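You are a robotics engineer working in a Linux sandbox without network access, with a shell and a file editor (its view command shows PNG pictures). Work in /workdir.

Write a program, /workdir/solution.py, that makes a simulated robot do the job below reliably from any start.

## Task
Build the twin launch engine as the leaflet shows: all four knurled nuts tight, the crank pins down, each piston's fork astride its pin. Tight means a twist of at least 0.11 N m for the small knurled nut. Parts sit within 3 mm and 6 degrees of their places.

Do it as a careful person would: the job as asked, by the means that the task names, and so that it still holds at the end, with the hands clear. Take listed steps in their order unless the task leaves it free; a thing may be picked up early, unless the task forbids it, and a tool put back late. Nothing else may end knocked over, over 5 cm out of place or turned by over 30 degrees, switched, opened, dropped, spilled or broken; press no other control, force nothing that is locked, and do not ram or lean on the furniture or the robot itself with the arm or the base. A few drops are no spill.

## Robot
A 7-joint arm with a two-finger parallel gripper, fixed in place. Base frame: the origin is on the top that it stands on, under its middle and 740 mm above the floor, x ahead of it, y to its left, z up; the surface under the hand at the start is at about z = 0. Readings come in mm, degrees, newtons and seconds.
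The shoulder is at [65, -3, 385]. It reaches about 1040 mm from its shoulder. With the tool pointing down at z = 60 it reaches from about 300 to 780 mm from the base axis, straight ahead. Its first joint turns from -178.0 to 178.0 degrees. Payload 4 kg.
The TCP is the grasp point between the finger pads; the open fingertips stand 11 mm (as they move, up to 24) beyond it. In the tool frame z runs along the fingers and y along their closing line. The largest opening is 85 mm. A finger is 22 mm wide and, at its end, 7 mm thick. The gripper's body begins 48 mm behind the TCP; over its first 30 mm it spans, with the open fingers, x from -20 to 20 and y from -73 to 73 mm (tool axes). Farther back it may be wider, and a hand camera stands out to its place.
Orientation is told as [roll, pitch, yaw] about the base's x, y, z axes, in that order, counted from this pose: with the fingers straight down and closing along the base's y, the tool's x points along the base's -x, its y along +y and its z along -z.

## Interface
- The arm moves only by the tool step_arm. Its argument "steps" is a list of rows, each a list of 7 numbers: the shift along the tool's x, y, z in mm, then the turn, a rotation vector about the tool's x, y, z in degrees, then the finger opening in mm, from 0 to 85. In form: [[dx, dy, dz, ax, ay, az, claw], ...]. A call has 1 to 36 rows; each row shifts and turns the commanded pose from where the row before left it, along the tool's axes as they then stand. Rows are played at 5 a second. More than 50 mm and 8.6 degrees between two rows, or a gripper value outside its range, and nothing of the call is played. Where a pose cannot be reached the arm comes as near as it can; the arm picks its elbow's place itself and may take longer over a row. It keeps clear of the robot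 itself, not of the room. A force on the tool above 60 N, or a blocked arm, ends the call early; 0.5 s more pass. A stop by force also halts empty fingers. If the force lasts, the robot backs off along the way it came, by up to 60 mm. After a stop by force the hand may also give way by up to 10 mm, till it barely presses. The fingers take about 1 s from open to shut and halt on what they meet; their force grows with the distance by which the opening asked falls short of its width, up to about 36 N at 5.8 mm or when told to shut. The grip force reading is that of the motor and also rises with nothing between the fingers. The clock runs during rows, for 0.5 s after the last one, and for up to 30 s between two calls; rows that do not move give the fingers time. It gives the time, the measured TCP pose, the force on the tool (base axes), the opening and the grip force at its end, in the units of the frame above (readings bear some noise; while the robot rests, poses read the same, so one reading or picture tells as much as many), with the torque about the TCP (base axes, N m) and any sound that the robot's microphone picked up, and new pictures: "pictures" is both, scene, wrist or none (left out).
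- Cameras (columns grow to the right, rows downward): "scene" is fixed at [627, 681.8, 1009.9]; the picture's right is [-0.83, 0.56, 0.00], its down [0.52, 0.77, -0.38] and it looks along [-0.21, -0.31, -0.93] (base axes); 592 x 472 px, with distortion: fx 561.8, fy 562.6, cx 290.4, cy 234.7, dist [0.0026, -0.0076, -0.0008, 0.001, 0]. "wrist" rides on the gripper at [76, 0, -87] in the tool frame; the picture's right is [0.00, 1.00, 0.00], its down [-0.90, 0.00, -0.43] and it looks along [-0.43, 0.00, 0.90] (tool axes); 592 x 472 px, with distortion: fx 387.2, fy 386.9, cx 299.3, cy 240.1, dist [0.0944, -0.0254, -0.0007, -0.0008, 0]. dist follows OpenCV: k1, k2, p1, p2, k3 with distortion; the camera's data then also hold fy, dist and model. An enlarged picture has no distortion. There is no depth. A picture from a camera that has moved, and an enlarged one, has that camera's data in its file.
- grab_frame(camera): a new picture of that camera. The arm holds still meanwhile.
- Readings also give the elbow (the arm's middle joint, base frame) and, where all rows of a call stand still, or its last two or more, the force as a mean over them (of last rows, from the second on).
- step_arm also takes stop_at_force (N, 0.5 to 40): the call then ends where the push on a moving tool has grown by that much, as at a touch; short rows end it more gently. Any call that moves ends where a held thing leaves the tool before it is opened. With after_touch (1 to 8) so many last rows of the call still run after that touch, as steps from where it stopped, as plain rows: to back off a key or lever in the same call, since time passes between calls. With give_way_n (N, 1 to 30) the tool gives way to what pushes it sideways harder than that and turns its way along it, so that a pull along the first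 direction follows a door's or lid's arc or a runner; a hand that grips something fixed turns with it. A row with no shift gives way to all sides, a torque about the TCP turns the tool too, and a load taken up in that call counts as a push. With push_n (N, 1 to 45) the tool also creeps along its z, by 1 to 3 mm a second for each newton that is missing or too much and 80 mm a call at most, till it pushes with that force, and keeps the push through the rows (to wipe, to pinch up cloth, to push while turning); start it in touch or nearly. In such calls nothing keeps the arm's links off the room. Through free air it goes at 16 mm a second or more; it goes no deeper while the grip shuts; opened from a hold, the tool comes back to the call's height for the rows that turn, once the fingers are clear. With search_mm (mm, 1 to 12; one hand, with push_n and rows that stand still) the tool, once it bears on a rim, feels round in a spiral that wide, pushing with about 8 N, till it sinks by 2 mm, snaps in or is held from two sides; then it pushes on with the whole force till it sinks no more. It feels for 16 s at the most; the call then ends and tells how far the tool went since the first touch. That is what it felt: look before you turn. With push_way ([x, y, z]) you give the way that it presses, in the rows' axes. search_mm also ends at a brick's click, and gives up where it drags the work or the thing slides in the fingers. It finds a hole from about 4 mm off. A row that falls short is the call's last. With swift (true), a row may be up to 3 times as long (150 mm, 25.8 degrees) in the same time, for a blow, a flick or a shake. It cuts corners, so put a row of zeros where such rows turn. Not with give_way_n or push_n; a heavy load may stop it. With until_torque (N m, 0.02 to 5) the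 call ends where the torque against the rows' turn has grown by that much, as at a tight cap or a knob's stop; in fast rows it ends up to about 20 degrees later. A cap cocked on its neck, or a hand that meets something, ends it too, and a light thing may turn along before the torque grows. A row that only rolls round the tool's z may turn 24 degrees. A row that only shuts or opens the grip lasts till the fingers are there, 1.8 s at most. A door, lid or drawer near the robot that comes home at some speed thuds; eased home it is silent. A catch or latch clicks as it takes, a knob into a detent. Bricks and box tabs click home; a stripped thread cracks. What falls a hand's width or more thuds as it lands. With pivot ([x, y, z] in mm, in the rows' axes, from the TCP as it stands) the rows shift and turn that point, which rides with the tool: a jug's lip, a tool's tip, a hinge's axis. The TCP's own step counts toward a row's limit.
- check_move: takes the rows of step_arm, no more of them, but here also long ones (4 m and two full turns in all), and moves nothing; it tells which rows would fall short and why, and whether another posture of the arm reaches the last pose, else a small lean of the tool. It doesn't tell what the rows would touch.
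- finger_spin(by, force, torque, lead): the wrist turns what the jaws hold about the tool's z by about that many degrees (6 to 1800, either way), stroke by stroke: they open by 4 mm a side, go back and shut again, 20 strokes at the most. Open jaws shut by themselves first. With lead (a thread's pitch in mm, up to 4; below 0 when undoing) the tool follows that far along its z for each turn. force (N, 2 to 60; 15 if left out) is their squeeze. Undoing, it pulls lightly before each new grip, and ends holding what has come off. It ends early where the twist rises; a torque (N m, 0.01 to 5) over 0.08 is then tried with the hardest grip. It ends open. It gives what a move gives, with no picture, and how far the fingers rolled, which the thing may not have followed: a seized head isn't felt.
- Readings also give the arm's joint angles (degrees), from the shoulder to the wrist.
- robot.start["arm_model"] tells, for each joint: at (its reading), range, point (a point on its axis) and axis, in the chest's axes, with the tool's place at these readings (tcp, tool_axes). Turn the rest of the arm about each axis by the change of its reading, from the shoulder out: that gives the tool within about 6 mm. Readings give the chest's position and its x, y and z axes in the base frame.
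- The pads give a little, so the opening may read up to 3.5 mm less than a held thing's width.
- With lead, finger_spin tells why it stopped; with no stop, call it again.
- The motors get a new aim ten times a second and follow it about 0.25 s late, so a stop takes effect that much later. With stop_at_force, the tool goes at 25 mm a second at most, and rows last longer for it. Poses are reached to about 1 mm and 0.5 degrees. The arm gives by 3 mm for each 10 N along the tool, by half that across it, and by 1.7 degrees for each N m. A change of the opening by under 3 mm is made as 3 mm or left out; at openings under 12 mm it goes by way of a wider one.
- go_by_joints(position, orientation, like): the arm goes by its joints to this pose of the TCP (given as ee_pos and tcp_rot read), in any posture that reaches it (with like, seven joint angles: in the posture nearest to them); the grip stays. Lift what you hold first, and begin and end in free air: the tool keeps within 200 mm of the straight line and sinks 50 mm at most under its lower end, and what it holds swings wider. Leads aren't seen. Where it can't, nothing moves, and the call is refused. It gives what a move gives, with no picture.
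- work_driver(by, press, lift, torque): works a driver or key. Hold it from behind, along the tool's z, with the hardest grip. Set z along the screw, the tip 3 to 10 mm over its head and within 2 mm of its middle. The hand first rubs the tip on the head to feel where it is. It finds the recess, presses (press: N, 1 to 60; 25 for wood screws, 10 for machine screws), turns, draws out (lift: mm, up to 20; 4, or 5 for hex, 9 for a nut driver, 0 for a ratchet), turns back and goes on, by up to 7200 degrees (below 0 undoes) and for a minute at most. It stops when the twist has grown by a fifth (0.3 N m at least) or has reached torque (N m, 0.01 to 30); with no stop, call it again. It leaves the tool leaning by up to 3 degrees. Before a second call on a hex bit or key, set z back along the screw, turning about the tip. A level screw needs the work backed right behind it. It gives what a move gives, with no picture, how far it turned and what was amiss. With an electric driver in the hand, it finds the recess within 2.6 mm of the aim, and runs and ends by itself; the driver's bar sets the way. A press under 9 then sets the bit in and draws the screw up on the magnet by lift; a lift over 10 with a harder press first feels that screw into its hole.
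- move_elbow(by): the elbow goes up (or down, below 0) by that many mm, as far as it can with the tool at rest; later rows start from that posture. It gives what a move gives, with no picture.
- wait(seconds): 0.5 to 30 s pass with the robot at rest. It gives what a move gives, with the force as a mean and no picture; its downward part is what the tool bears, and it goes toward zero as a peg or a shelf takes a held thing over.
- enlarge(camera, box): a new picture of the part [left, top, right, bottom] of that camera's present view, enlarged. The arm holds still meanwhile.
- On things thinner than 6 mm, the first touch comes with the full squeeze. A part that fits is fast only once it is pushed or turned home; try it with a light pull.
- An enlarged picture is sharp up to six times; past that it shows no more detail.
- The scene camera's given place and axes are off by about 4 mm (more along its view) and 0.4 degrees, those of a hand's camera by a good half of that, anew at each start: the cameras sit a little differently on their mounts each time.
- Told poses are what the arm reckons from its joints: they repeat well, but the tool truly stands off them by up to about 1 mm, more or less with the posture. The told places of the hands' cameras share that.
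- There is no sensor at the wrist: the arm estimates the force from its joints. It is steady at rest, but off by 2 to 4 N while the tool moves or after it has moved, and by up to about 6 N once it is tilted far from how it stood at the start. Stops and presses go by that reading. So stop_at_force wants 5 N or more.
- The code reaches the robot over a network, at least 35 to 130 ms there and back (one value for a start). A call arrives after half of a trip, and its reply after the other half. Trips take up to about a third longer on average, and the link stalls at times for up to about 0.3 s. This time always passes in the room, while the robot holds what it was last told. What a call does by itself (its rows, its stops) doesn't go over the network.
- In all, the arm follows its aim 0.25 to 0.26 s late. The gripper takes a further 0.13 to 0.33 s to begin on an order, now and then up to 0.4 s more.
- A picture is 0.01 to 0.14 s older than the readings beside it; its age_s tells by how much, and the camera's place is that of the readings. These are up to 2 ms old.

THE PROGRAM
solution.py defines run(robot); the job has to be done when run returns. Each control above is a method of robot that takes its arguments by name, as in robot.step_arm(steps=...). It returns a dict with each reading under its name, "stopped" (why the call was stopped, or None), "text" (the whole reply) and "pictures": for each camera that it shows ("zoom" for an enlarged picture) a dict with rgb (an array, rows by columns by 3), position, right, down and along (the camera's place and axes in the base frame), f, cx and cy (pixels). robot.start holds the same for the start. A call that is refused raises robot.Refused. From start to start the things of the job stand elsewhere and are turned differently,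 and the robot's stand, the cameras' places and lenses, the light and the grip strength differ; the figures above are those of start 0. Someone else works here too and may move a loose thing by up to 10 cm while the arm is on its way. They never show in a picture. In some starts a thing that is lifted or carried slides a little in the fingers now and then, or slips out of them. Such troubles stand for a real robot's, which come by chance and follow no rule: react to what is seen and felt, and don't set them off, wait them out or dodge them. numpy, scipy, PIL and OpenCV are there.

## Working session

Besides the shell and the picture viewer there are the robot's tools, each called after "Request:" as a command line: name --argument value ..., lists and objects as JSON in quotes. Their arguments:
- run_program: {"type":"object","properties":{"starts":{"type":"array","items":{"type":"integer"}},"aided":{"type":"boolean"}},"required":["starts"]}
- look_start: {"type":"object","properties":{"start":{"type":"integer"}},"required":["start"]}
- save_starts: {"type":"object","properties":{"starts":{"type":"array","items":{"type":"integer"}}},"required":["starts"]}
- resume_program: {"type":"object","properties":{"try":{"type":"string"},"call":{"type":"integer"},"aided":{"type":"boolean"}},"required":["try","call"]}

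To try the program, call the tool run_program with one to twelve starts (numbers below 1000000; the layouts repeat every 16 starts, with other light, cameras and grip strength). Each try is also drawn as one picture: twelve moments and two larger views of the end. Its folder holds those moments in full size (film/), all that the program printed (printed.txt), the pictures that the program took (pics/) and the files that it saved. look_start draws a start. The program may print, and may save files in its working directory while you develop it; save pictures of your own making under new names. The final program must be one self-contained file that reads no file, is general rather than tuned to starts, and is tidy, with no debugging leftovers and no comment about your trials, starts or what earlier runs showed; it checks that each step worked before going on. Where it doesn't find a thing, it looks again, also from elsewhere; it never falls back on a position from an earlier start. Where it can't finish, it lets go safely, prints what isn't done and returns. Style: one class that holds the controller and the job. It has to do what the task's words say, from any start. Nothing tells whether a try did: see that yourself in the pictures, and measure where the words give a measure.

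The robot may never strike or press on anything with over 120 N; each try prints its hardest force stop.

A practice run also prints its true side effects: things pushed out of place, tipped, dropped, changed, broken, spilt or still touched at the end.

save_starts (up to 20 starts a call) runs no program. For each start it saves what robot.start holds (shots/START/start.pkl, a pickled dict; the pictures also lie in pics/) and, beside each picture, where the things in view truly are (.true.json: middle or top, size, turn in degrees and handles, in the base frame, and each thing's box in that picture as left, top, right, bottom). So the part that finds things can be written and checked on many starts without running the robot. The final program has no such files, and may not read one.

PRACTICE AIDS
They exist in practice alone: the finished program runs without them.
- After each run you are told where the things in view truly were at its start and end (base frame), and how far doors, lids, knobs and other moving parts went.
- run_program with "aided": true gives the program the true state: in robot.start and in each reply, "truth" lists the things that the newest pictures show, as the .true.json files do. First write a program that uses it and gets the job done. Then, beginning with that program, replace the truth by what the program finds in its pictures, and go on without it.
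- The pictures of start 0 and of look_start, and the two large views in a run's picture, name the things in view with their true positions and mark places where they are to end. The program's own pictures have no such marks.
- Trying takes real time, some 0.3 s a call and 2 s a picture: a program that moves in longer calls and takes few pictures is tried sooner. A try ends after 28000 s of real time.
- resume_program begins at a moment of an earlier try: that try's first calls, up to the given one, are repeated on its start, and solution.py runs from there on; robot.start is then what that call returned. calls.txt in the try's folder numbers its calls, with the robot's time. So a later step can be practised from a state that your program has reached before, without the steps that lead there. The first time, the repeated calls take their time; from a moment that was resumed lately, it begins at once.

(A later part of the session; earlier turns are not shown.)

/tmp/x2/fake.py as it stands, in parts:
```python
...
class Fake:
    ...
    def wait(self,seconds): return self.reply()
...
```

Request:
run_program --starts '[128,129,130,131,132,134,135,136,137,138,139,140]'

```text
start 128: the program ran to its end; ended at 2308 s after 1122 calls; force stops 0; side effects: none; picture: runs/061_start128/film.png
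truly, at the start (base frame, mm): bright twin crank middle [479.0, 423.0, 21.0], turned 45.0 degrees; brass bearing keep middle [592.0, 268.0, 18.0], turned -103.0 degrees; brass bearing keep middle [601.0, 404.0, 18.0], turned -122.0 degrees; maroon disc wheel middle [261.0, 356.0, 48.0], turned 127.0 degrees; turned pillar middle [628.0, 363.0, 61.0], turned -180.0 degrees; turned pillar middle [628.0, 313.0, 61.0], turned -180.0 degrees; turned pillar middle [581.0, 363.0, 61.0], turned -180.0 degrees; turned pillar middle [581.0, 313.0, 61.0], turned -180.0 degrees; maroon cylinder platform middle [687.0, 213.0, 24.0], turned -180.0 degrees; lagged cylinder middle [170.0, 339.0, 38.0], turned -140.0 degrees; fork-ended piston middle [230.0, 220.0, 87.0], turned -180.0 degrees; brass gland head middle [184.0, 173.0, 23.0], turned 175.0 degrees; lagged cylinder middle [91.0, 264.0, 38.0], turned 24.0 degrees; fork-ended piston middle [140.0, 220.0, 87.0], turned 180.0 degrees; brass gland head middle [74.0, 443.0, 23.0], turned 71.0 degrees; small knurled nut middle [789.0, 394.0, 18.0], turned 6.0 degrees
truly, at the end (base frame, mm): bright twin crank middle [412.0, 269.0, 62.0], turned 179.0 degrees; brass bearing keep middle [487.0, 269.0, 72.0], turned 180.0 degrees; brass bearing keep middle [363.0, 269.0, 72.0], turned 180.0 degrees; maroon disc wheel middle [334.0, 270.0, 65.0], turned -1.0 degrees; turned pillar middle [382.0, 248.0, 85.0], turned 96.0 degrees; turned pillar middle [382.0, 290.0, 85.0], turned -102.0 degrees; turned pillar middle [468.0, 248.0, 85.0], turned -85.0 degrees; turned pillar middle [468.0, 290.0, 85.0], turned -178.0 degrees; maroon cylinder platform middle [425.0, 269.0, 129.0], turned 180.0 degrees; lagged cylinder middle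 [449.0, 269.0, 153.0], turned -127.0 degrees; fork-ended piston middle [449.0, 269.0, 123.0], turned -180.0 degrees; brass gland head middle [448.0, 269.0, 183.0], turned 130.0 degrees; lagged cylinder middle [401.0, 269.0, 153.0], turned -25.0 degrees; fork-ended piston middle [400.0, 269.0, 123.0], turned 180.0 degrees; brass gland head middle [401.0, 269.0, 183.0], turned -60.0 degrees; small knurled nut middle [363.0, 249.0, 84.0], turned 110.0 degrees
Setback: the keep slipped out of the fingers.
Setback: the head slipped out of the fingers.
Out of place at the last look: nothing

start 129: the program ran to its end; ended at 1987 s after 921 calls; force stops 0; side effects: none; picture: runs/061_start129/film.png
truly, at the start (base frame, mm): bright twin crank middle [560.0, 326.0, 30.0], turned 90.0 degrees; brass bearing keep middle [532.0, 8.0, 18.0], turned -175.0 degrees; brass bearing keep middle [495.0, 60.0, 18.0], turned 90.0 degrees; maroon disc wheel middle [606.0, 416.0, 48.0], turned -162.0 degrees; turned pillar middle [513.0, 122.0, 61.0], turned 90.0 degrees; turned pillar middle [463.0, 122.0, 61.0], turned 90.0 degrees; turned pillar middle [513.0, 169.0, 61.0], turned 90.0 degrees; turned pillar middle [463.0, 169.0, 61.0], turned 90.0 degrees; maroon cylinder platform middle [363.0, 63.0, 24.0], turned 90.0 degrees; lagged cylinder middle [555.0, 568.0, 38.0], turned 90.0 degrees; fork-ended piston middle [370.0, 520.0, 87.0], turned 90.0 degrees; brass gland head middle [450.0, 534.0, 23.0], turned 71.0 degrees; lagged cylinder middle [364.0, 658.0, 38.0], turned -149.0 degrees; fork-ended piston middle [370.0, 610.0, 87.0], turned 90.0 degrees; brass gland head middle [533.0, 707.0, 13.0], turned 56.0 degrees; small knurled nut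 middle [590.0, 208.0, 18.0], turned 87.0 degrees
truly, at the end (base frame, mm): bright twin crank middle [420.0, 338.0, 62.0], turned 90.0 degrees; brass bearing keep middle [420.0, 387.0, 72.0], turned -90.0 degrees; brass bearing keep middle [420.0, 263.0, 72.0], turned 90.0 degrees; maroon disc wheel middle [420.0, 416.0, 65.0], turned -90.0 degrees; turned pillar middle [399.0, 368.0, 85.0], turned 60.0 degrees; turned pillar middle [441.0, 368.0, 85.0], turned -120.0 degrees; turned pillar middle [441.0, 282.0, 85.0], turned 91.0 degrees; maroon cylinder platform middle [420.0, 325.0, 129.0], turned 90.0 degrees; lagged cylinder middle [420.0, 301.0, 153.0], turned -144.0 degrees; fork-ended piston middle [421.0, 301.0, 123.0], turned 90.0 degrees; brass gland head middle [420.0, 301.0, 183.0], turned 34.0 degrees; lagged cylinder middle [420.0, 349.0, 153.0], turned -29.0 degrees; fork-ended piston middle [421.0, 349.0, 123.0], turned 90.0 degrees; brass gland head middle [420.0, 349.0, 183.0], turned 84.0 degrees; small knurled nut middle [441.0, 263.0, 84.0], turned 82.0 degrees; small knurled nut middle [399.0, 387.0, 84.0], turned 99.0 degrees
Out of place at the last look: nothing

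start 130: the program ran to its end; ended at 2215 s after 1071 calls; force stops 0; side effects: none; picture: runs/061_start130/film.png
truly, at the start (base frame, mm): bright twin crank middle [560.0, 326.0, 30.0], turned 90.0 degrees; brass bearing keep middle [428.0, 151.0, 18.0], turned -167.0 degrees; brass bearing keep middle [440.0, 70.0, 18.0], turned -24.0 degrees; maroon disc wheel middle [395.0, 563.0, 48.0], turned -109.0 degrees; turned pillar middle [513.0, 122.0, 61.0], turned 90.0 degrees; turned pillar middle [463.0, 122.0, 61.0], turned 90.0 degrees; turned pillar middle [513.0, 169.0, 61.0], turned 90.0 degrees; turned pillar middle [463.0, 169.0, 61.0], turned 90.0 degrees; maroon cylinder platform middle [363.0, 63.0, 24.0], turned 90.0 degrees; lagged cylinder middle [586.0, 556.0, 38.0], turned 0.0 degrees; fork-ended piston middle [370.0, 520.0, 87.0], turned 90.0 degrees; brass gland head middle [317.0, 480.0, 23.0], turned 39.0 degrees; lagged cylinder middle [516.0, 668.0, 38.0], turned -141.0 degrees; fork-ended piston middle [370.0, 610.0, 87.0], turned 90.0 degrees; brass gland head middle [438.0, 666.0, 23.0], turned -6.0 degrees; small knurled nut middle [332.0, -25.0, 18.0], turned -53.0 degrees
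truly, at the end (base frame, mm): bright twin crank middle [419.0, 338.0, 62.0], turned 91.0 degrees; brass bearing keep middle [420.0, 263.0, 72.0], turned 90.0 degrees; brass bearing keep middle [418.0, 387.0, 72.0], turned -90.0 degrees; maroon disc wheel middle [418.0, 416.0, 65.0], turned 91.0 degrees; turned pillar middle [397.0, 368.0, 85.0], turned -119.0 degrees; turned pillar middle [439.0, 368.0, 85.0], turned 78.0 degrees; turned pillar middle [398.0, 282.0, 85.0], turned 122.0 degrees; turned pillar middle [440.0, 282.0, 85.0], turned 119.0 degrees; maroon cylinder platform middle [419.0, 325.0, 129.0], turned 90.0 degrees; lagged cylinder middle [419.0, 301.0, 153.0], turned 138.0 degrees; fork-ended piston middle [419.0, 301.0, 123.0], turned 90.0 degrees; brass gland head middle [419.0, 301.0, 183.0], turned -2.0 degrees; lagged cylinder middle [419.0, 349.0, 153.0], turned -100.0 degrees; fork-ended piston middle [419.0, 349.0, 123.0], turned 90.0 degrees; brass gland head middle [419.0, 349.0, 183.0], turned -22.0 degrees; small knurled nut middle [439.0, 387.0, 84.0], turned -70.0 degrees
Setback: the keep is no longer where it was.
Setback: the nut is no longer where it was.
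Setback: the nut is no longer where it was.
Setback: the nut slipped out of the fingers.
Out of place at the last look: nothing

start 131: the program ran to its end; ended at 2145 s after 1073 calls; force stops 0; side effects: none; picture: runs/061_start131/film.png
truly, at the start (base frame, mm): bright twin crank middle [590.0, 132.0, 30.0], turned 135.0 degrees; brass bearing keep middle [804.0, -145.0, 18.0], turned 113.0 degrees; brass bearing keep middle [745.0, -244.0, 16.0], turned -126.0 degrees; maroon disc wheel middle [456.0, 205.0, 48.0], turned -134.0 degrees; turned pillar middle [701.0, -46.0, 61.0], turned 135.0 degrees; turned pillar middle [665.0, -81.0, 61.0], turned 135.0 degrees; turned pillar middle [668.0, -12.0, 61.0], turned 135.0 degrees; turned pillar middle [632.0, -48.0, 61.0], turned 135.0 degrees; maroon cylinder platform middle [636.0, -193.0, 24.0], turned 135.0 degrees; lagged cylinder middle [359.0, -4.0, 38.0], turned -59.0 degrees; fork-ended piston middle [318.0, 134.0, 87.0], turned 135.0 degrees; brass gland head middle [495.0, 275.0, 23.0], turned 147.0 degrees; lagged cylinder middle [375.0, 342.0, 38.0], turned -83.0 degrees; fork-ended piston middle [254.0, 198.0, 87.0], turned 135.0 degrees; brass gland head middle [234.0, 289.0, 23.0], turned 112.0 degrees; small knurled nut middle [695.0, -269.0, 18.0], turned -179.0 degrees
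truly, at the end (base frame, mm): bright twin crank middle [483.0, 41.0, 62.0], turned 135.0 degrees; brass bearing keep middle [535.0, -11.0, 72.0], turned -45.0 degrees; brass bearing keep middle [448.0, 76.0, 72.0], turned -45.0 degrees; maroon disc wheel middle [427.0, 96.0, 65.0], turned 135.0 degrees; turned pillar middle [476.0, 77.0, 85.0], turned -121.0 degrees; turned pillar middle [507.0, -13.0, 85.0], turned 10.0 degrees; turned pillar middle [537.0, 17.0, 85.0], turned -102.0 degrees; maroon cylinder platform middle [492.0, 32.0, 129.0], turned 135.0 degrees; lagged cylinder middle [509.0, 16.0, 153.0], turned -31.0 degrees; fork-ended piston middle [508.0, 16.0, 123.0], turned 135.0 degrees; brass gland head middle [509.0, 16.0, 183.0], turned 99.0 degrees; lagged cylinder middle [475.0, 49.0, 153.0], turned -62.0 degrees; fork-ended piston middle [474.0, 49.0, 123.0], turned -40.0 degrees; brass gland head middle [475.0, 49.0, 183.0], turned -81.0 degrees; small knurled nut middle [521.0, -26.0, 84.0], turned -15.0 degrees; small knurled nut middle [463.0, 91.0, 84.0], turned 161.0 degrees
Setback: the crank slipped out of the fingers.
Setback: the nut is no longer where it was.
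Setback: the pillar slipped out of the fingers.
Out of place at the last look: nothing

start 132: the program ran to its end; ended at 2328 s after 1101 calls; force stops 0; side effects: none; picture: runs/061_start132/film.png
truly, at the start (base frame, mm): bright twin crank middle [660.0, 61.0, 30.0], turned 135.0 degrees; brass bearing keep middle [883.0, -195.0, 18.0], turned -18.0 degrees; brass bearing keep middle [832.0, -324.0, 8.0], turned -41.0 degrees; maroon disc wheel middle [466.0, 131.0, 48.0], turned 147.0 degrees; turned pillar middle [771.0, -116.0, 61.0], turned 135.0 degrees; turned pillar middle [736.0, -152.0, 61.0], turned 135.0 degrees; turned pillar middle [738.0, -83.0, 61.0], turned 135.0 degrees; turned pillar middle [703.0, -119.0, 61.0], turned 135.0 degrees; maroon cylinder platform middle [707.0, -264.0, 24.0], turned 135.0 degrees; lagged cylinder middle [565.0, 216.0, 38.0], turned -135.0 degrees; fork-ended piston middle [389.0, 64.0, 87.0], turned 135.0 degrees; brass gland head middle [449.0, -85.0, 23.0], turned -55.0 degrees; lagged cylinder middle [406.0, 288.0, 38.0], turned -91.0 degrees; fork-ended piston middle [325.0, 127.0, 87.0], turned 135.0 degrees; brass gland head middle [288.0, 181.0, 23.0], turned 46.0 degrees; small knurled nut middle [760.0, -211.0, 18.0], turned 7.0 degrees
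truly, at the end (base frame, mm): bright twin crank middle [553.0, -29.0, 62.0], turned 135.0 degrees; brass bearing keep middle [606.0, -82.0, 72.0], turned -45.0 degrees; brass bearing keep middle [518.0, 5.0, 72.0], turned 135.0 degrees; maroon disc wheel middle [498.0, 26.0, 65.0], turned 135.0 degrees; turned pillar middle [517.0, -23.0, 85.0], turned 107.0 degrees; turned pillar middle [546.0, 7.0, 85.0], turned -163.0 degrees; turned pillar middle [578.0, -84.0, 85.0], turned 31.0 degrees; turned pillar middle [607.0, -54.0, 85.0], turned 166.0 degrees; maroon cylinder platform middle [562.0, -38.0, 129.0], turned 135.0 degrees; lagged cylinder middle [579.0, -55.0, 153.0], turned 175.0 degrees; fork-ended piston middle [579.0, -55.0, 123.0], turned 135.0 degrees; brass gland head middle [579.0, -55.0, 183.0], turned -138.0 degrees; lagged cylinder middle [545.0, -21.0, 153.0], turned -96.0 degrees; fork-ended piston middle [545.0, -21.0, 123.0], turned 135.0 degrees; brass gland head middle [545.0, -21.0, 183.0], turned 2.0 degrees; small knurled nut middle [591.0, -97.0, 84.0], turned -131.0 degrees
Setback: the nut is no longer where it was.
Out of place at the last look: nothing

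start 134: the program ran to its end; ended at 1922 s after 929 calls; force stops 0; side effects: none; picture: runs/061_start134/film.png
truly, at the start (base frame, mm): bright twin crank middle [590.0, 61.0, 30.0], turned 135.0 degrees; brass bearing keep middle [782.0, -236.0, 18.0], turned -68.0 degrees; brass bearing keep middle [715.0, -329.0, 18.0], turned 96.0 degrees; maroon disc wheel middle [372.0, -70.0, 48.0], turned 171.0 degrees; turned pillar middle [701.0, -116.0, 61.0], turned 135.0 degrees; turned pillar middle [665.0, -152.0, 61.0], turned 135.0 degrees; turned pillar middle [668.0, -83.0, 61.0], turned 135.0 degrees; turned pillar middle [632.0, -119.0, 61.0], turned 135.0 degrees; maroon cylinder platform middle [637.0, -264.0, 24.0], turned 135.0 degrees; lagged cylinder middle [450.0, 226.0, 38.0], turned 148.0 degrees; fork-ended piston middle [318.0, 64.0, 87.0], turned 135.0 degrees; brass gland head middle [369.0, 126.0, 23.0], turned 82.0 degrees; lagged cylinder middle [262.0, 331.0, 18.0], turned 47.0 degrees; fork-ended piston middle [255.0, 127.0, 87.0], turned 135.0 degrees; brass gland head middle [238.0, 194.0, 23.0], turned -134.0 degrees; small knurled nut middle [716.0, -247.0, 18.0], turned -64.0 degrees
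truly, at the end (base frame, mm): bright twin crank middle [483.0, -29.0, 62.0], turned 135.0 degrees; brass bearing keep middle [535.0, -82.0, 72.0], turned 135.0 degrees; brass bearing keep middle [448.0, 6.0, 72.0], turned -45.0 degrees; maroon disc wheel middle [427.0, 26.0, 65.0], turned 135.0 degrees; turned pillar middle [447.0, -23.0, 85.0], turned 133.0 degrees; turned pillar middle [476.0, 7.0, 85.0], turned 150.0 degrees; turned pillar middle [507.0, -84.0, 85.0], turned 16.0 degrees; turned pillar middle [537.0, -54.0, 85.0], turned 167.0 degrees; maroon cylinder platform middle [492.0, -38.0, 129.0], turned 135.0 degrees; lagged cylinder middle [509.0, -55.0, 153.0], turned 120.0 degrees; fork-ended piston middle [509.0, -55.0, 123.0], turned 135.0 degrees; brass gland head middle [509.0, -55.0, 183.0], turned -103.0 degrees; lagged cylinder middle [474.0, -21.0, 153.0], turned -138.0 degrees; fork-ended piston middle [475.0, -21.0, 123.0], turned 135.0 degrees; brass gland head middle [474.0, -21.0, 183.0], turned -173.0 degrees; small knurled nut middle [463.0, 20.0, 84.0], turned -61.0 degrees
Out of place at the last look: nothing

start 135: the program ran to its end; ended at 1985 s after 987 calls; force stops 0; side effects: none; picture: runs/061_start135/film.png
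truly, at the start (base frame, mm): bright twin crank middle [554.0, 96.0, 30.0], turned 135.0 degrees; brass bearing keep middle [763.0, -196.0, 18.0], turned 38.0 degrees; brass bearing keep middle [716.0, -123.0, 18.0], turned 172.0 degrees; maroon disc wheel middle [381.0, 217.0, 48.0], turned 57.0 degrees; turned pillar middle [665.0, -81.0, 61.0], turned 135.0 degrees; turned pillar middle [630.0, -116.0, 61.0], turned 135.0 degrees; turned pillar middle [632.0, -48.0, 61.0], turned 135.0 degrees; turned pillar middle [597.0, -83.0, 61.0], turned 135.0 degrees; maroon cylinder platform middle [601.0, -229.0, 24.0], turned 135.0 degrees; lagged cylinder middle [236.0, 76.0, 38.0], turned -148.0 degrees; fork-ended piston middle [283.0, 99.0, 87.0], turned 135.0 degrees; brass gland head middle [300.0, 152.0, 23.0], turned -21.0 degrees; lagged cylinder middle [303.0, 343.0, 38.0], turned -94.0 degrees; fork-ended piston middle [219.0, 163.0, 87.0], turned 135.0 degrees; brass gland head middle [230.0, 236.0, 23.0], turned 80.0 degrees; small knurled nut middle [739.0, -65.0, 18.0], turned 159.0 degrees
truly, at the end (base frame, mm): bright twin crank middle [447.0, 5.0, 62.0], turned 135.0 degrees; brass bearing keep middle [412.0, 41.0, 72.0], turned 135.0 degrees; brass bearing keep middle [501.0, -47.0, 72.0], turned 135.0 degrees; maroon disc wheel middle [392.0, 61.0, 65.0], turned -45.0 degrees; turned pillar middle [440.0, 42.0, 85.0], turned 34.0 degrees; turned pillar middle [472.0, -48.0, 85.0], turned 93.0 degrees; turned pillar middle [501.0, -19.0, 85.0], turned 167.0 degrees; maroon cylinder platform middle [456.0, -3.0, 129.0], turned 135.0 degrees; lagged cylinder middle [473.0, -20.0, 153.0], turned -19.0 degrees; fork-ended piston middle [473.0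, -20.0, 123.0], turned 135.0 degrees; brass gland head middle [473.0, -20.0, 183.0], turned -73.0 degrees; lagged cylinder middle [439.0, 14.0, 153.0], turned 154.0 degrees; fork-ended piston middle [439.0, 14.0, 123.0], turned 135.0 degrees; brass gland head middle [439.0, 14.0, 183.0], turned 74.0 degrees; small knurled nut middle [515.0, -32.0, 84.0], turned 83.0 degrees; small knurled nut middle [485.0, -62.0, 84.0], turned 88.0 degrees
Setback: the arm met something on its way.
Setback: the arm met something on its way.
Setback: the arm met something on its way.
Out of place at the last look: nothing

start 136: the program ran to its end; ended at 2019 s after 1018 calls; force stops 0; side effects: none; picture: runs/061_start136/film.png
truly, at the start (base frame, mm): bright twin crank middle [559.0, -5.0, 21.0], turned 101.0 degrees; brass bearing keep middle [678.0, -281.0, 18.0], turned 18.0 degrees; brass bearing keep middle [755.0, -212.0, 18.0], turned 100.0 degrees; maroon disc wheel middle [388.0, -138.0, 48.0], turned 157.0 degrees; turned pillar middle [665.0, -152.0, 61.0], turned 135.0 degrees; turned pillar middle [630.0, -187.0, 61.0], turned 135.0 degrees; turned pillar middle [632.0, -119.0, 61.0], turned 135.0 degrees; turned pillar middle [597.0, -154.0, 61.0], turned 135.0 degrees; maroon cylinder platform middle [601.0, -300.0, 24.0], turned 135.0 degrees; lagged cylinder middle [244.0, -22.0, 38.0], turned -112.0 degrees; fork-ended piston middle [283.0, 28.0, 87.0], turned 135.0 degrees; brass gland head middle [339.0, 46.0, 23.0], turned 75.0 degrees; lagged cylinder middle [355.0, 202.0, 38.0], turned 20.0 degrees; fork-ended piston middle [219.0, 92.0, 87.0], turned 135.0 degrees; brass gland head middle [264.0, 273.0, 16.0], turned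 39.0 degrees; small knurled nut middle [729.0, -87.0, 18.0], turned -28.0 degrees
truly, at the end (base frame, mm): bright twin crank middle [447.0, -65.0, 62.0], turned 135.0 degrees; brass bearing keep middle [500.0, -118.0, 72.0], turned -45.0 degrees; brass bearing keep middle [412.0, -30.0, 72.0], turned -45.0 degrees; maroon disc wheel middle [392.0, -10.0, 65.0], turned 135.0 degrees; turned pillar middle [440.0, -29.0, 85.0], turned -163.0 degrees; turned pillar middle [472.0, -119.0, 85.0], turned -115.0 degrees; turned pillar middle [501.0, -90.0, 85.0], turned 139.0 degrees; maroon cylinder platform middle [456.0, -74.0, 129.0], turned 135.0 degrees; lagged cylinder middle [473.0, -91.0, 153.0], turned -84.0 degrees; fork-ended piston middle [472.0, -91.0, 123.0], turned 135.0 degrees; brass gland head middle [473.0, -91.0, 183.0], turned -33.0 degrees; lagged cylinder middle [439.0, -57.0, 153.0], turned -24.0 degrees; fork-ended piston middle [439.0, -57.0, 123.0], turned 135.0 degrees; brass gland head middle [439.0, -57.0, 183.0], turned -121.0 degrees; small knurled nut middle [485.0, -133.0, 84.0], turned 28.0 degrees; small knurled nut middle [427.0, -15.0, 84.0], turned -93.0 degrees
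Setback: the nut did not go home.
Setback: the pillar did not go home.
Out of place at the last look: nothing

start 137: the program ran to its end; ended at 2189 s after 1083 calls; force stops 0; side effects: none; picture: runs/061_start137/film.png
truly, at the start (base frame, mm): bright twin crank middle [485.0, -165.0, 30.0], turned 45.0 degrees; brass bearing keep middle [209.0, -350.0, 18.0], turned 45.0 degrees; brass bearing keep middle [191.0, -389.0, 18.0], turned -142.0 degrees; maroon disc wheel middle [558.0, 19.0, 48.0], turned 0.0 degrees; turned pillar middle [308.0, -276.0, 61.0], turned 45.0 degrees; turned pillar middle [272.0, -241.0, 61.0], turned 45.0 degrees; turned pillar middle [341.0, -243.0, 61.0], turned 45.0 degrees; turned pillar middle [306.0, -208.0, 61.0], turned 45.0 degrees; maroon cylinder platform middle [160.0, -212.0, 24.0], turned 45.0 degrees; lagged cylinder middle [470.0, -117.0, 38.0], turned 145.0 degrees; fork-ended piston middle [488.0, 106.0, 87.0], turned 45.0 degrees; brass gland head middle [714.0, -25.0, 15.0], turned 136.0 degrees; lagged cylinder middle [711.0, 201.0, 18.0], turned 135.0 degrees; fork-ended piston middle [552.0, 170.0, 87.0], turned 45.0 degrees; brass gland head middle [779.0, 41.0, 16.0], turned 25.0 degrees; small knurled nut middle [260.0, -433.0, 18.0], turned 31.0 degrees
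truly, at the end (base frame, mm): bright twin crank middle [394.0, -58.0, 62.0], turned 45.0 degrees; brass bearing keep middle [341.0, -111.0, 72.0], turned 45.0 degrees; brass bearing keep middle [429.0, -23.0, 72.0], turned 45.0 degrees; maroon disc wheel middle [449.0, -3.0, 65.0], turned 45.0 degrees; turned pillar middle [400.0, -22.0, 85.0], turned 73.0 degrees; turned pillar middle [430.0, -52.0, 85.0], turned -25.0 degrees; turned pillar middle [340.0, -83.0, 85.0], turned 74.0 degrees; turned pillar middle [369.0, -112.0, 85.0], turned 79.0 degrees; maroon cylinder platform middle [385.0, -68.0, 129.0], turned -135.0 degrees; lagged cylinder middle [367.0, -85.0, 153.0], turned 142.0 degrees; fork-ended piston middle [368.0, -84.0, 123.0], turned 44.0 degrees; brass gland head middle [367.0, -85.0, 183.0], turned -4.0 degrees; lagged cylinder middle [401.0, -51.0, 153.0], turned -28.0 degrees; fork-ended piston middle [401.0, -50.0, 123.0], turned 46.0 degrees; brass gland head middle [401.0, -50.0, 183.0], turned -137.0 degrees; small knurled nut middle [414.0, -8.0, 84.0], turned -131.0 degrees
Setback: the keep slipped out of the fingers.
Setback: the cylinder slipped out of the fingers.
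Setback: the cylinder slipped out of the fingers.
Setback: the piston slipped out of the fingers.
Out of place at the last look: nothing

start 138: the program ran to its end; ended at 2193 s after 1051 calls; force stops 0; side effects: none; picture: runs/061_start138/film.png
truly, at the start (base frame, mm): bright twin crank middle [590.0, 61.0, 30.0], turned 135.0 degrees; brass bearing keep middle [815.0, -101.0, 18.0], turned -140.0 degrees; brass bearing keep middle [815.0, -227.0, 18.0], turned -165.0 degrees; maroon disc wheel middle [422.0, 108.0, 48.0], turned -44.0 degrees; turned pillar middle [701.0, -116.0, 61.0], turned 135.0 degrees; turned pillar middle [665.0, -152.0, 61.0], turned 135.0 degrees; turned pillar middle [668.0, -83.0, 61.0], turned 135.0 degrees; turned pillar middle [632.0, -119.0, 61.0], turned 135.0 degrees; maroon cylinder platform middle [637.0, -264.0, 24.0], turned 135.0 degrees; lagged cylinder middle [351.0, 104.0, 38.0], turned 128.0 degrees; fork-ended piston middle [318.0, 64.0, 87.0], turned 135.0 degrees; brass gland head middle [326.0, -61.0, 15.0], turned -19.0 degrees; lagged cylinder middle [388.0, 313.0, 38.0], turned -10.0 degrees; fork-ended piston middle [255.0, 127.0, 87.0], turned 135.0 degrees; brass gland head middle [288.0, 301.0, 13.0], turned 150.0 degrees; small knurled nut middle [646.0, -178.0, 18.0], turned -146.0 degrees
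truly, at the end (base frame, mm): bright twin crank middle [482.0, -30.0, 62.0], turned 135.0 degrees; brass bearing keep middle [536.0, -82.0, 72.0], turned -45.0 degrees; brass bearing keep middle [448.0, 5.0, 72.0], turned -45.0 degrees; maroon disc wheel middle [427.0, 26.0, 65.0], turned -45.0 degrees; turned pillar middle [446.0, -23.0, 85.0], turned 132.0 degrees; turned pillar middle [476.0, 7.0, 85.0], turned 172.0 degrees; turned pillar middle [508.0, -84.0, 85.0], turned 122.0 degrees; turned pillar middle [537.0, -54.0, 85.0], turned 124.0 degrees; maroon cylinder platform middle [492.0, -39.0, 129.0], turned 135.0 degrees; lagged cylinder middle [508.0, -56.0, 153.0], turned 124.0 degrees; fork-ended piston middle [508.0, -56.0, 123.0], turned 135.0 degrees; brass gland head middle [508.0, -55.0, 183.0], turned -53.0 degrees; lagged cylinder middle [474.0, -22.0, 153.0], turned -172.0 degrees; fork-ended piston middle [474.0, -22.0, 123.0], turned 136.0 degrees; brass gland head middle [475.0, -22.0, 183.0], turned 20.0 degrees; small knurled nut middle [550.0, -67.0, 84.0], turned 123.0 degrees
Setback: the cylinder slipped out of the fingers.
Out of place at the last look: nothing

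start 139: the program ran to its end; ended at 2341 s after 1171 calls; force stops 0; side effects: none; picture: runs/061_start139/film.png
truly, at the start (base frame, mm): bright twin crank middle [376.0, 349.0, 21.0], turned 179.0 degrees; brass bearing keep middle [803.0, 392.0, 15.0], turned -147.0 degrees; brass bearing keep middle [731.0, 302.0, 18.0], turned 105.0 degrees; maroon disc wheel middle [329.0, 408.0, 48.0], turned -93.0 degrees; turned pillar middle [628.0, 363.0, 61.0], turned -180.0 degrees; turned pillar middle [628.0, 313.0, 61.0], turned -180.0 degrees; turned pillar middle [581.0, 363.0, 61.0], turned -180.0 degrees; turned pillar middle [581.0, 313.0, 61.0], turned -180.0 degrees; maroon cylinder platform middle [687.0, 213.0, 24.0], turned -180.0 degrees; lagged cylinder middle [187.0, 257.0, 38.0], turned -82.0 degrees; fork-ended piston middle [230.0, 220.0, 87.0], turned -180.0 degrees; brass gland head middle [174.0, 396.0, 23.0], turned -138.0 degrees; lagged cylinder middle [66.0, 254.0, 38.0], turned -11.0 degrees; fork-ended piston middle [140.0, 220.0, 87.0], turned -180.0 degrees; brass gland head middle [139.0, 474.0, 13.0], turned 12.0 degrees; small knurled nut middle [740.0, 441.0, 18.0], turned 165.0 degrees
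truly, at the end (base frame, mm): bright twin crank middle [412.0, 270.0, 62.0], turned 180.0 degrees; brass bearing keep middle [363.0, 270.0, 72.0], turned -180.0 degrees; brass bearing keep middle [487.0, 270.0, 72.0], turned 180.0 degrees; maroon disc wheel middle [334.0, 270.0, 65.0], turned 180.0 degrees; turned pillar middle [382.0, 249.0, 85.0], turned 160.0 degrees; turned pillar middle [382.0, 291.0, 85.0], turned -142.0 degrees; turned pillar middle [468.0, 249.0, 85.0], turned 178.0 degrees; turned pillar middle [468.0, 291.0, 85.0], turned -134.0 degrees; maroon cylinder platform middle [425.0, 270.0, 129.0], turned 180.0 degrees; lagged cylinder middle [448.0, 270.0, 153.0], turned -125.0 degrees; fork-ended piston middle [448.0, 270.0, 123.0], turned 179.0 degrees; brass gland head middle [448.0, 270.0, 183.0], turned 70.0 degrees; lagged cylinder middle [400.0, 270.0, 153.0], turned -72.0 degrees; fork-ended piston middle [400.0, 270.0, 123.0], turned 180.0 degrees; brass gland head middle [400.0, 270.0, 183.0], turned -33.0 degrees; small knurled nut middle [363.0, 291.0, 84.0], turned 67.0 degrees
Setback: the keep slipped out of the fingers.
Setback: the nut slipped out of the fingers.
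Setback: the wheel did not go home.
Out of place at the last look: nothing

start 140: the program ran to its end; ended at 1961 s after 1002 calls; force stops 0; side effects: none; picture: runs/061_start140/film.png
truly, at the start (base frame, mm): bright twin crank middle [489.0, 177.0, 25.0], turned 153.0 degrees; brass bearing keep middle [767.0, -165.0, 18.0], turned 43.0 degrees; brass bearing keep middle [686.0, 3.0, 18.0], turned 71.0 degrees; maroon disc wheel middle [222.0, -15.0, 11.0], turned -110.0 degrees; turned pillar middle [665.0, -81.0, 61.0], turned 135.0 degrees; turned pillar middle [630.0, -116.0, 61.0], turned 135.0 degrees; turned pillar middle [632.0, -48.0, 61.0], turned 135.0 degrees; turned pillar middle [597.0, -83.0, 61.0], turned 135.0 degrees; maroon cylinder platform middle [601.0, -229.0, 24.0], turned 135.0 degrees; lagged cylinder middle [588.0, 86.0, 38.0], turned 63.0 degrees; fork-ended piston middle [283.0, 99.0, 87.0], turned 135.0 degrees; brass gland head middle [396.0, 144.0, 23.0], turned -44.0 degrees; lagged cylinder middle [347.0, 328.0, 38.0], turned 70.0 degrees; fork-ended piston middle [219.0, 163.0, 87.0], turned 135.0 degrees; brass gland head middle [294.0, 293.0, 23.0], turned -147.0 degrees; small knurled nut middle [745.0, -258.0, 6.0], turned 169.0 degrees
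truly, at the end (base frame, mm): bright twin crank middle [447.0, 6.0, 62.0], turned 135.0 degrees; brass bearing keep middle [412.0, 41.0, 72.0], turned 135.0 degrees; brass bearing keep middle [500.0, -47.0, 72.0], turned -45.0 degrees; maroon disc wheel middle [392.0, 61.0, 65.0], turned -45.0 degrees; turned pillar middle [411.0, 13.0, 85.0], turned 151.0 degrees; turned pillar middle [441.0, 42.0, 85.0], turned -179.0 degrees; turned pillar middle [472.0, -48.0, 85.0], turned -164.0 degrees; turned pillar middle [501.0, -19.0, 85.0], turned 6.0 degrees; maroon cylinder platform middle [456.0, -3.0, 129.0], turned 135.0 degrees; lagged cylinder middle [473.0, -20.0, 153.0], turned 22.0 degrees; fork-ended piston middle [473.0, -20.0, 123.0], turned 135.0 degrees; brass gland head middle [473.0, -20.0, 183.0], turned -104.0 degrees; lagged cylinder middle [439.0, 14.0, 153.0], turned 119.0 degrees; fork-ended piston middle [439.0, 14.0, 123.0], turned 136.0 degrees; brass gland head middle [439.0, 15.0, 183.0], turned -136.0 degrees; small knurled nut middle [427.0, 56.0, 84.0], turned -22.0 degrees
Out of place at the last look: nothing
```

```bash
cd /workdir; ls runs/061_start135 runs/061_start135/film; cat runs/061_start135/printed.txt; awk '{print $4,$5,$6,$7,$8,$9}' runs/061_start135/calls.txt | sort | uniq -c; grep -n -v -E "s (step_arm|enlarge|wait|go_by_joints|grab_frame|finger_spin)$" runs/061_start135/calls.txt | head -20; head -3 runs/061_start135/calls.txt
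```

```text
runs/061_start135:
calls.txt
film
film.png
pics
printed.txt
solution.py

runs/061_start135/film:
00_0s.png
01_52s.png
02_146s.png
03_206s.png
04_286s.png
05_454s.png
06_652s.png
07_1014s.png
08_1196s.png
09_1398s.png
10_1724s.png
11_1985s.png
Setback: the arm met something on its way.
Setback: the arm met something on its way.
Setback: the arm met something on its way.
Out of place at the last look: nothing
    262 enlarge     
      4 finger_spin     
    123 go_by_joints     
    403 step_arm     
    181 wait     
1 1.2 s step_arm
2 1.3 s enlarge
3 18.3 s go_by_joints
```

View /workdir/runs/061_start135/film.png

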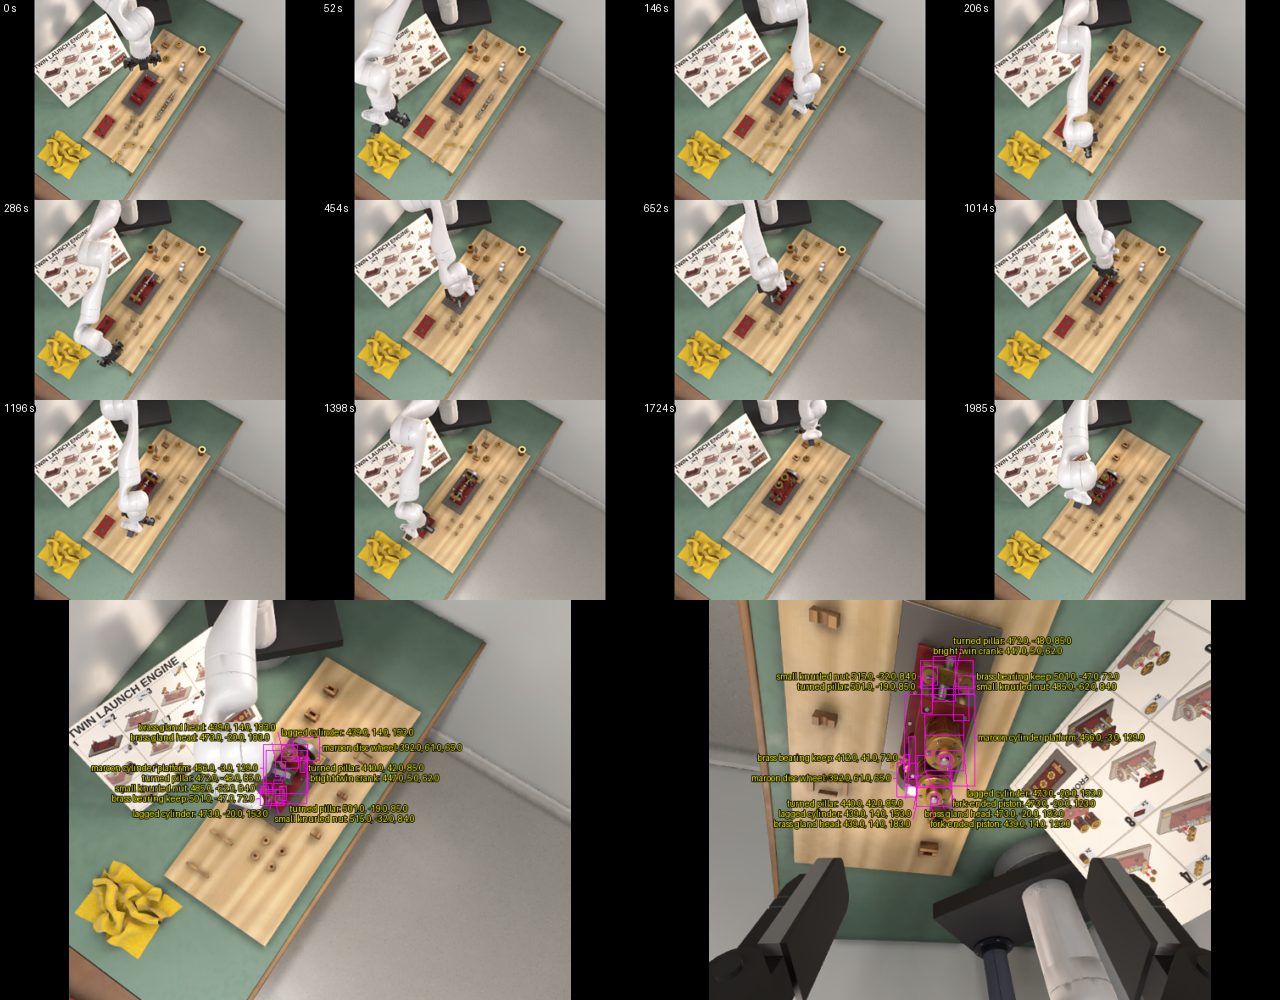

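```bash
cd /workdir; python - <<'E'
L=[l.split() for l in open('runs/061_start135/calls.txt')]
s=''.join({'step_arm':'s','enlarge':'E','go_by_joints':'G','wait':'w','finger_spin':'F'}[l[3]] for l in L)
for i in range(0,len(s),100): print(L[i][0].rjust(4),L[i][1].rjust(7),s[i:i+100])
prev=0
for i,l in enumerate(L):
    t=float(l[1])
    if l[3]=='go_by_joints' and (i+2<len(L)) and s[i+1:i+3] not in('wE','sw','sE'): print(l[0],l[1],round(t-prev,1),s[max(0,i-5):i]+'['+s[i]+']'+s[i+1:i+7])
    prev=t
E
```

```text
   1     1.2 sEGwEGwEGwEGwEGwEGwEEGEEGEEGEEGEEGEEGEEGEEGEEGEEGEEsGwEGwEsGswEssswEsGswEEswEEssssssswEEsGwEGwEsGwEs
 101   204.0 GswEsGwEssswEsGswEEswEEssssssswEEssGswEGwEsGwEssswEsGswEEswEEssssssswEEssGswEsGswEssGswEssswEsGswEEs
 201   372.4 wEEsssssswEEssGswEsswEsswEsswEsswEsswEsFswEsssGswEGwEssGswEssswEsGswEEswEEsssssswEEssGswEsswEsswEssw
 301   623.8 EsswEsswEsFswEsssGswEGwEsGwEssswEsGswEEswEEsssssswEEssGswEsswEsswEsswEsswEsswEsFswEsssGswEGwEssGswEs
 401   910.8 sswEsGGswEEswEEsssssswEEssGswEsswEsswEsswEsswEsswEsFswEssGwEGwEsGwEssswEsGswEEswEEsssssswEEsGwEGwEsG
 501  1141.8 wEGwEsGwEssswEsGswEEswEEssssssswEEsGwEGwEsGwEssswEsGswEEswEEsssssswEEsGwEGwEsGwEssswEsGswEEswEEsssss
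 601  1308.9 sswEEsGwEGwEsGwEssswEsGswEEswEEsssssswEEsGwEGwEsGwEssswEsGswEEswEEsssssswEEssGswEsGswEsGswEssswEsGsG
 701  1478.5 sGsGswEssssssGswEGwEsGwEssswEsGswEEswEEssssssswEEsGwEGwEsGwEssswEsGswEEswEEssssssswEEsGwEGwEssGswEss
 801  1656.0 swEsGGswEEswEEssswEEssssssswEEsGwEGwEsGswEssswEsGGswEEswEEssswEEssssssswEEssGswEGwEssGswEssswEsGGGGG
 901  1848.7 GswEEswEEsssssswEEsGswEGwEssGswEssswEsGGGGGGswEEswEEssssssswEEsGwEGwEGwEs
22 51.9 7.2 EGwEE[G]EEGEEG
25 58.0 6.0 EEGEE[G]EEGEEG
28 60.4 2.2 EEGEE[G]EEGEEG
31 62.8 2.3 EEGEE[G]EEGEEG
34 78.9 15.9 EEGEE[G]EEGEEG
37 87.3 8.2 EEGEE[G]EEGEEG
40 89.4 1.9 EEGEE[G]EEGEEG
43 91.7 2.2 EEGEE[G]EEGEEG
46 94.0 2.2 EEGEE[G]EEGEEs
49 96.2 2.0 EEGEE[G]EEsGwE
406 921.6 5.0 sswEs[G]GswEEs
698 1473.4 4.8 sswEs[G]sGsGsG
700 1477.0 2.1 wEsGs[G]sGsGsw
702 1480.2 1.7 sGsGs[G]sGswEs
805 1661.8 1.8 sswEs[G]GswEEs
849 1732.5 1.9 sswEs[G]GswEEs
896 1838.4 2.7 sswEs[G]GGGGGs
897 1840.2 1.8 swEsG[G]GGGGsw
898 1842.2 2.0 wEsGG[G]GGGswE
899 1844.1 1.9 EsGGG[G]GGswEE
900 1845.8 1.7 sGGGG[G]GswEEs
939 1929.7 2.9 sswEs[G]GGGGGs
940 1931.5 1.8 swEsG[G]GGGGsw
941 1933.1 1.6 wEsGG[G]GGGswE
942 1934.9 1.8 EsGGG[G]GGswEE
943 1936.6 1.7 sGGGG[G]GswEEs
```

```bash
cd /workdir; cat > solution.py <<'E'
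def run(robot):
    print(robot.start["text"])
    print(robot.wait(seconds=1)["text"])
    robot.grab_frame(camera="scene"); robot.grab_frame(camera="wrist")
E
sed -n 684,716p runs/061_start135/calls.txt | tr '\n' ';'; ls runs/061_start135/pics | grep png | sort -n | awk -F_ '$1>730 && $1<770' | tr '\n' ' '
```

```text
684 1438.5 s step_arm;685 1439.6 s wait;686 1439.7 s enlarge;687 1444.1 s step_arm;688 1454.4 s go_by_joints;689 1456.5 s step_arm;690 1457.6 s wait;691 1457.7 s enlarge;692 1460.1 s step_arm;693 1461.9 s step_arm;694 1464.1 s step_arm;695 1465.1 s wait;696 1465.2 s enlarge;697 1468.6 s step_arm;698 1473.4 s go_by_joints;699 1474.9 s step_arm;700 1477.0 s go_by_joints;701 1478.5 s step_arm;702 1480.2 s go_by_joints;703 1484.9 s step_arm;704 1489.4 s go_by_joints;705 1496.6 s step_arm;706 1497.7 s wait;707 1497.7 s enlarge;708 1499.2 s step_arm;709 1500.8 s step_arm;710 1503.2 s step_arm;711 1505.0 s step_arm;712 1506.8 s step_arm;713 1508.3 s step_arm;714 1511.8 s go_by_joints;715 1512.9 s step_arm;716 1514.0 s wait;736_zoom.png 741_zoom.png 746_zoom.png 751_zoom.png 766_zoom.png 
```

Request:
resume_program --try "061_start135" --call 698

```text
start 135: the program ran to its end; ended at 1477 s after 3 calls; force stops 0; side effects: lt cyl0 is still touched; picture: runs/062_start135/film.png
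truly, at the start (base frame, mm): bright twin crank middle [554.0, 96.0, 30.0], turned 135.0 degrees; brass bearing keep middle [763.0, -196.0, 18.0], turned 38.0 degrees; brass bearing keep middle [716.0, -123.0, 18.0], turned 172.0 degrees; maroon disc wheel middle [381.0, 217.0, 48.0], turned 57.0 degrees; turned pillar middle [665.0, -81.0, 61.0], turned 135.0 degrees; turned pillar middle [630.0, -116.0, 61.0], turned 135.0 degrees; turned pillar middle [632.0, -48.0, 61.0], turned 135.0 degrees; turned pillar middle [597.0, -83.0, 61.0], turned 135.0 degrees; maroon cylinder platform middle [601.0, -229.0, 24.0], turned 135.0 degrees; lagged cylinder middle [236.0, 76.0, 38.0], turned -148.0 degrees; fork-ended piston middle [283.0, 99.0, 87.0], turned 135.0 degrees; brass gland head middle [300.0, 152.0, 23.0], turned -21.0 degrees; lagged cylinder middle [303.0, 343.0, 38.0], turned -94.0 degrees; fork-ended piston middle [219.0, 163.0, 87.0], turned 135.0 degrees; brass gland head middle [230.0, 236.0, 23.0], turned 80.0 degrees; small knurled nut middle [739.0, -65.0, 18.0], turned 159.0 degrees
truly, at the end (base frame, mm): bright twin crank middle [447.0, 5.0, 62.0], turned 135.0 degrees; brass bearing keep middle [500.0, -47.0, 72.0], turned 135.0 degrees; maroon disc wheel middle [378.0, 74.0, 64.0], turned -44.0 degrees; turned pillar middle [411.0, 12.0, 85.0], turned 141.0 degrees; turned pillar middle [441.0, 42.0, 85.0], turned 34.0 degrees; turned pillar middle [472.0, -49.0, 85.0], turned 92.0 degrees; turned pillar middle [501.0, -19.0, 85.0], turned 167.0 degrees; maroon cylinder platform middle [456.0, -3.0, 129.0], turned 135.0 degrees; lagged cylinder middle [530.0, -283.0, 197.0], turned 158.0 degrees; fork-ended piston middle [283.0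, 99.0, 87.0], turned 135.0 degrees; brass gland head middle [301.0, 152.0, 23.0], turned -21.0 degrees; lagged cylinder middle [303.0, 343.0, 38.0], turned -94.0 degrees; fork-ended piston middle [219.0, 163.0, 87.0], turned 135.0 degrees; brass gland head middle [231.0, 236.0, 23.0], turned 80.0 degrees; small knurled nut middle [515.0, -32.0, 84.0], turned 83.0 degrees; small knurled nut middle [485.0, -62.0, 84.0], turned 88.0 degrees
time: 1475.5
ee_pos: [525.2, -265.3, 217.7]
tcp_rot: [30.2, -0.6, -109.7]
ft_force: [0.9, 0.8, -3.2]
ft_torque: [0.13, 0.15, 0.09]
opening: 36.8
finger_force: 39.1
joint angles: [-48.2, 32.1, -20.2, 116.3, 49.9, 5.4, 55.4]
elbow: [202.9, -169.1, 743.0]
the upper arm leant on something, up to 56 N
chest position: [0.1, 0.1, 384.8]
chest axes: [[1.0, 0.0, 0.0], [0.0, 1.0, 0.0], [0.0, 0.0, 1.0]]
hardest press of base, trunk or arm so far: 55 N
time: 1477.0
ee_pos: [525.1, -265.3, 217.7]
tcp_rot: [30.2, -0.6, -109.7]
ft_force: [0.9, 0.9, -3.1]
mean force: [0.82, 0.78, -3.16]
ft_torque: [0.12, 0.15, 0.08]
opening: 36.8
finger_force: 39.1
joint angles: [-48.2, 32.1, -20.3, 116.3, 49.9, 5.4, 55.5]
elbow: [202.9, -169.1, 743.0]
chest position: [0.1, 0.1, 384.8]
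chest axes: [[1.0, 0.0, 0.0], [0.0, 1.0, 0.0], [0.0, 0.0, 1.0]]
hardest press of base, trunk or arm so far: 55 N
```

```bash
cd /workdir; cp bak/final_061.py solution.py; ls runs/062_start135 runs/062_start135/pics | tail -20
```

```text
runs/062_start135:
calls.txt
film
film.png
pics
printed.txt
solution.py

runs/062_start135/pics:
756_scene.json
756_scene.png
757_wrist.json
757_wrist.png
```

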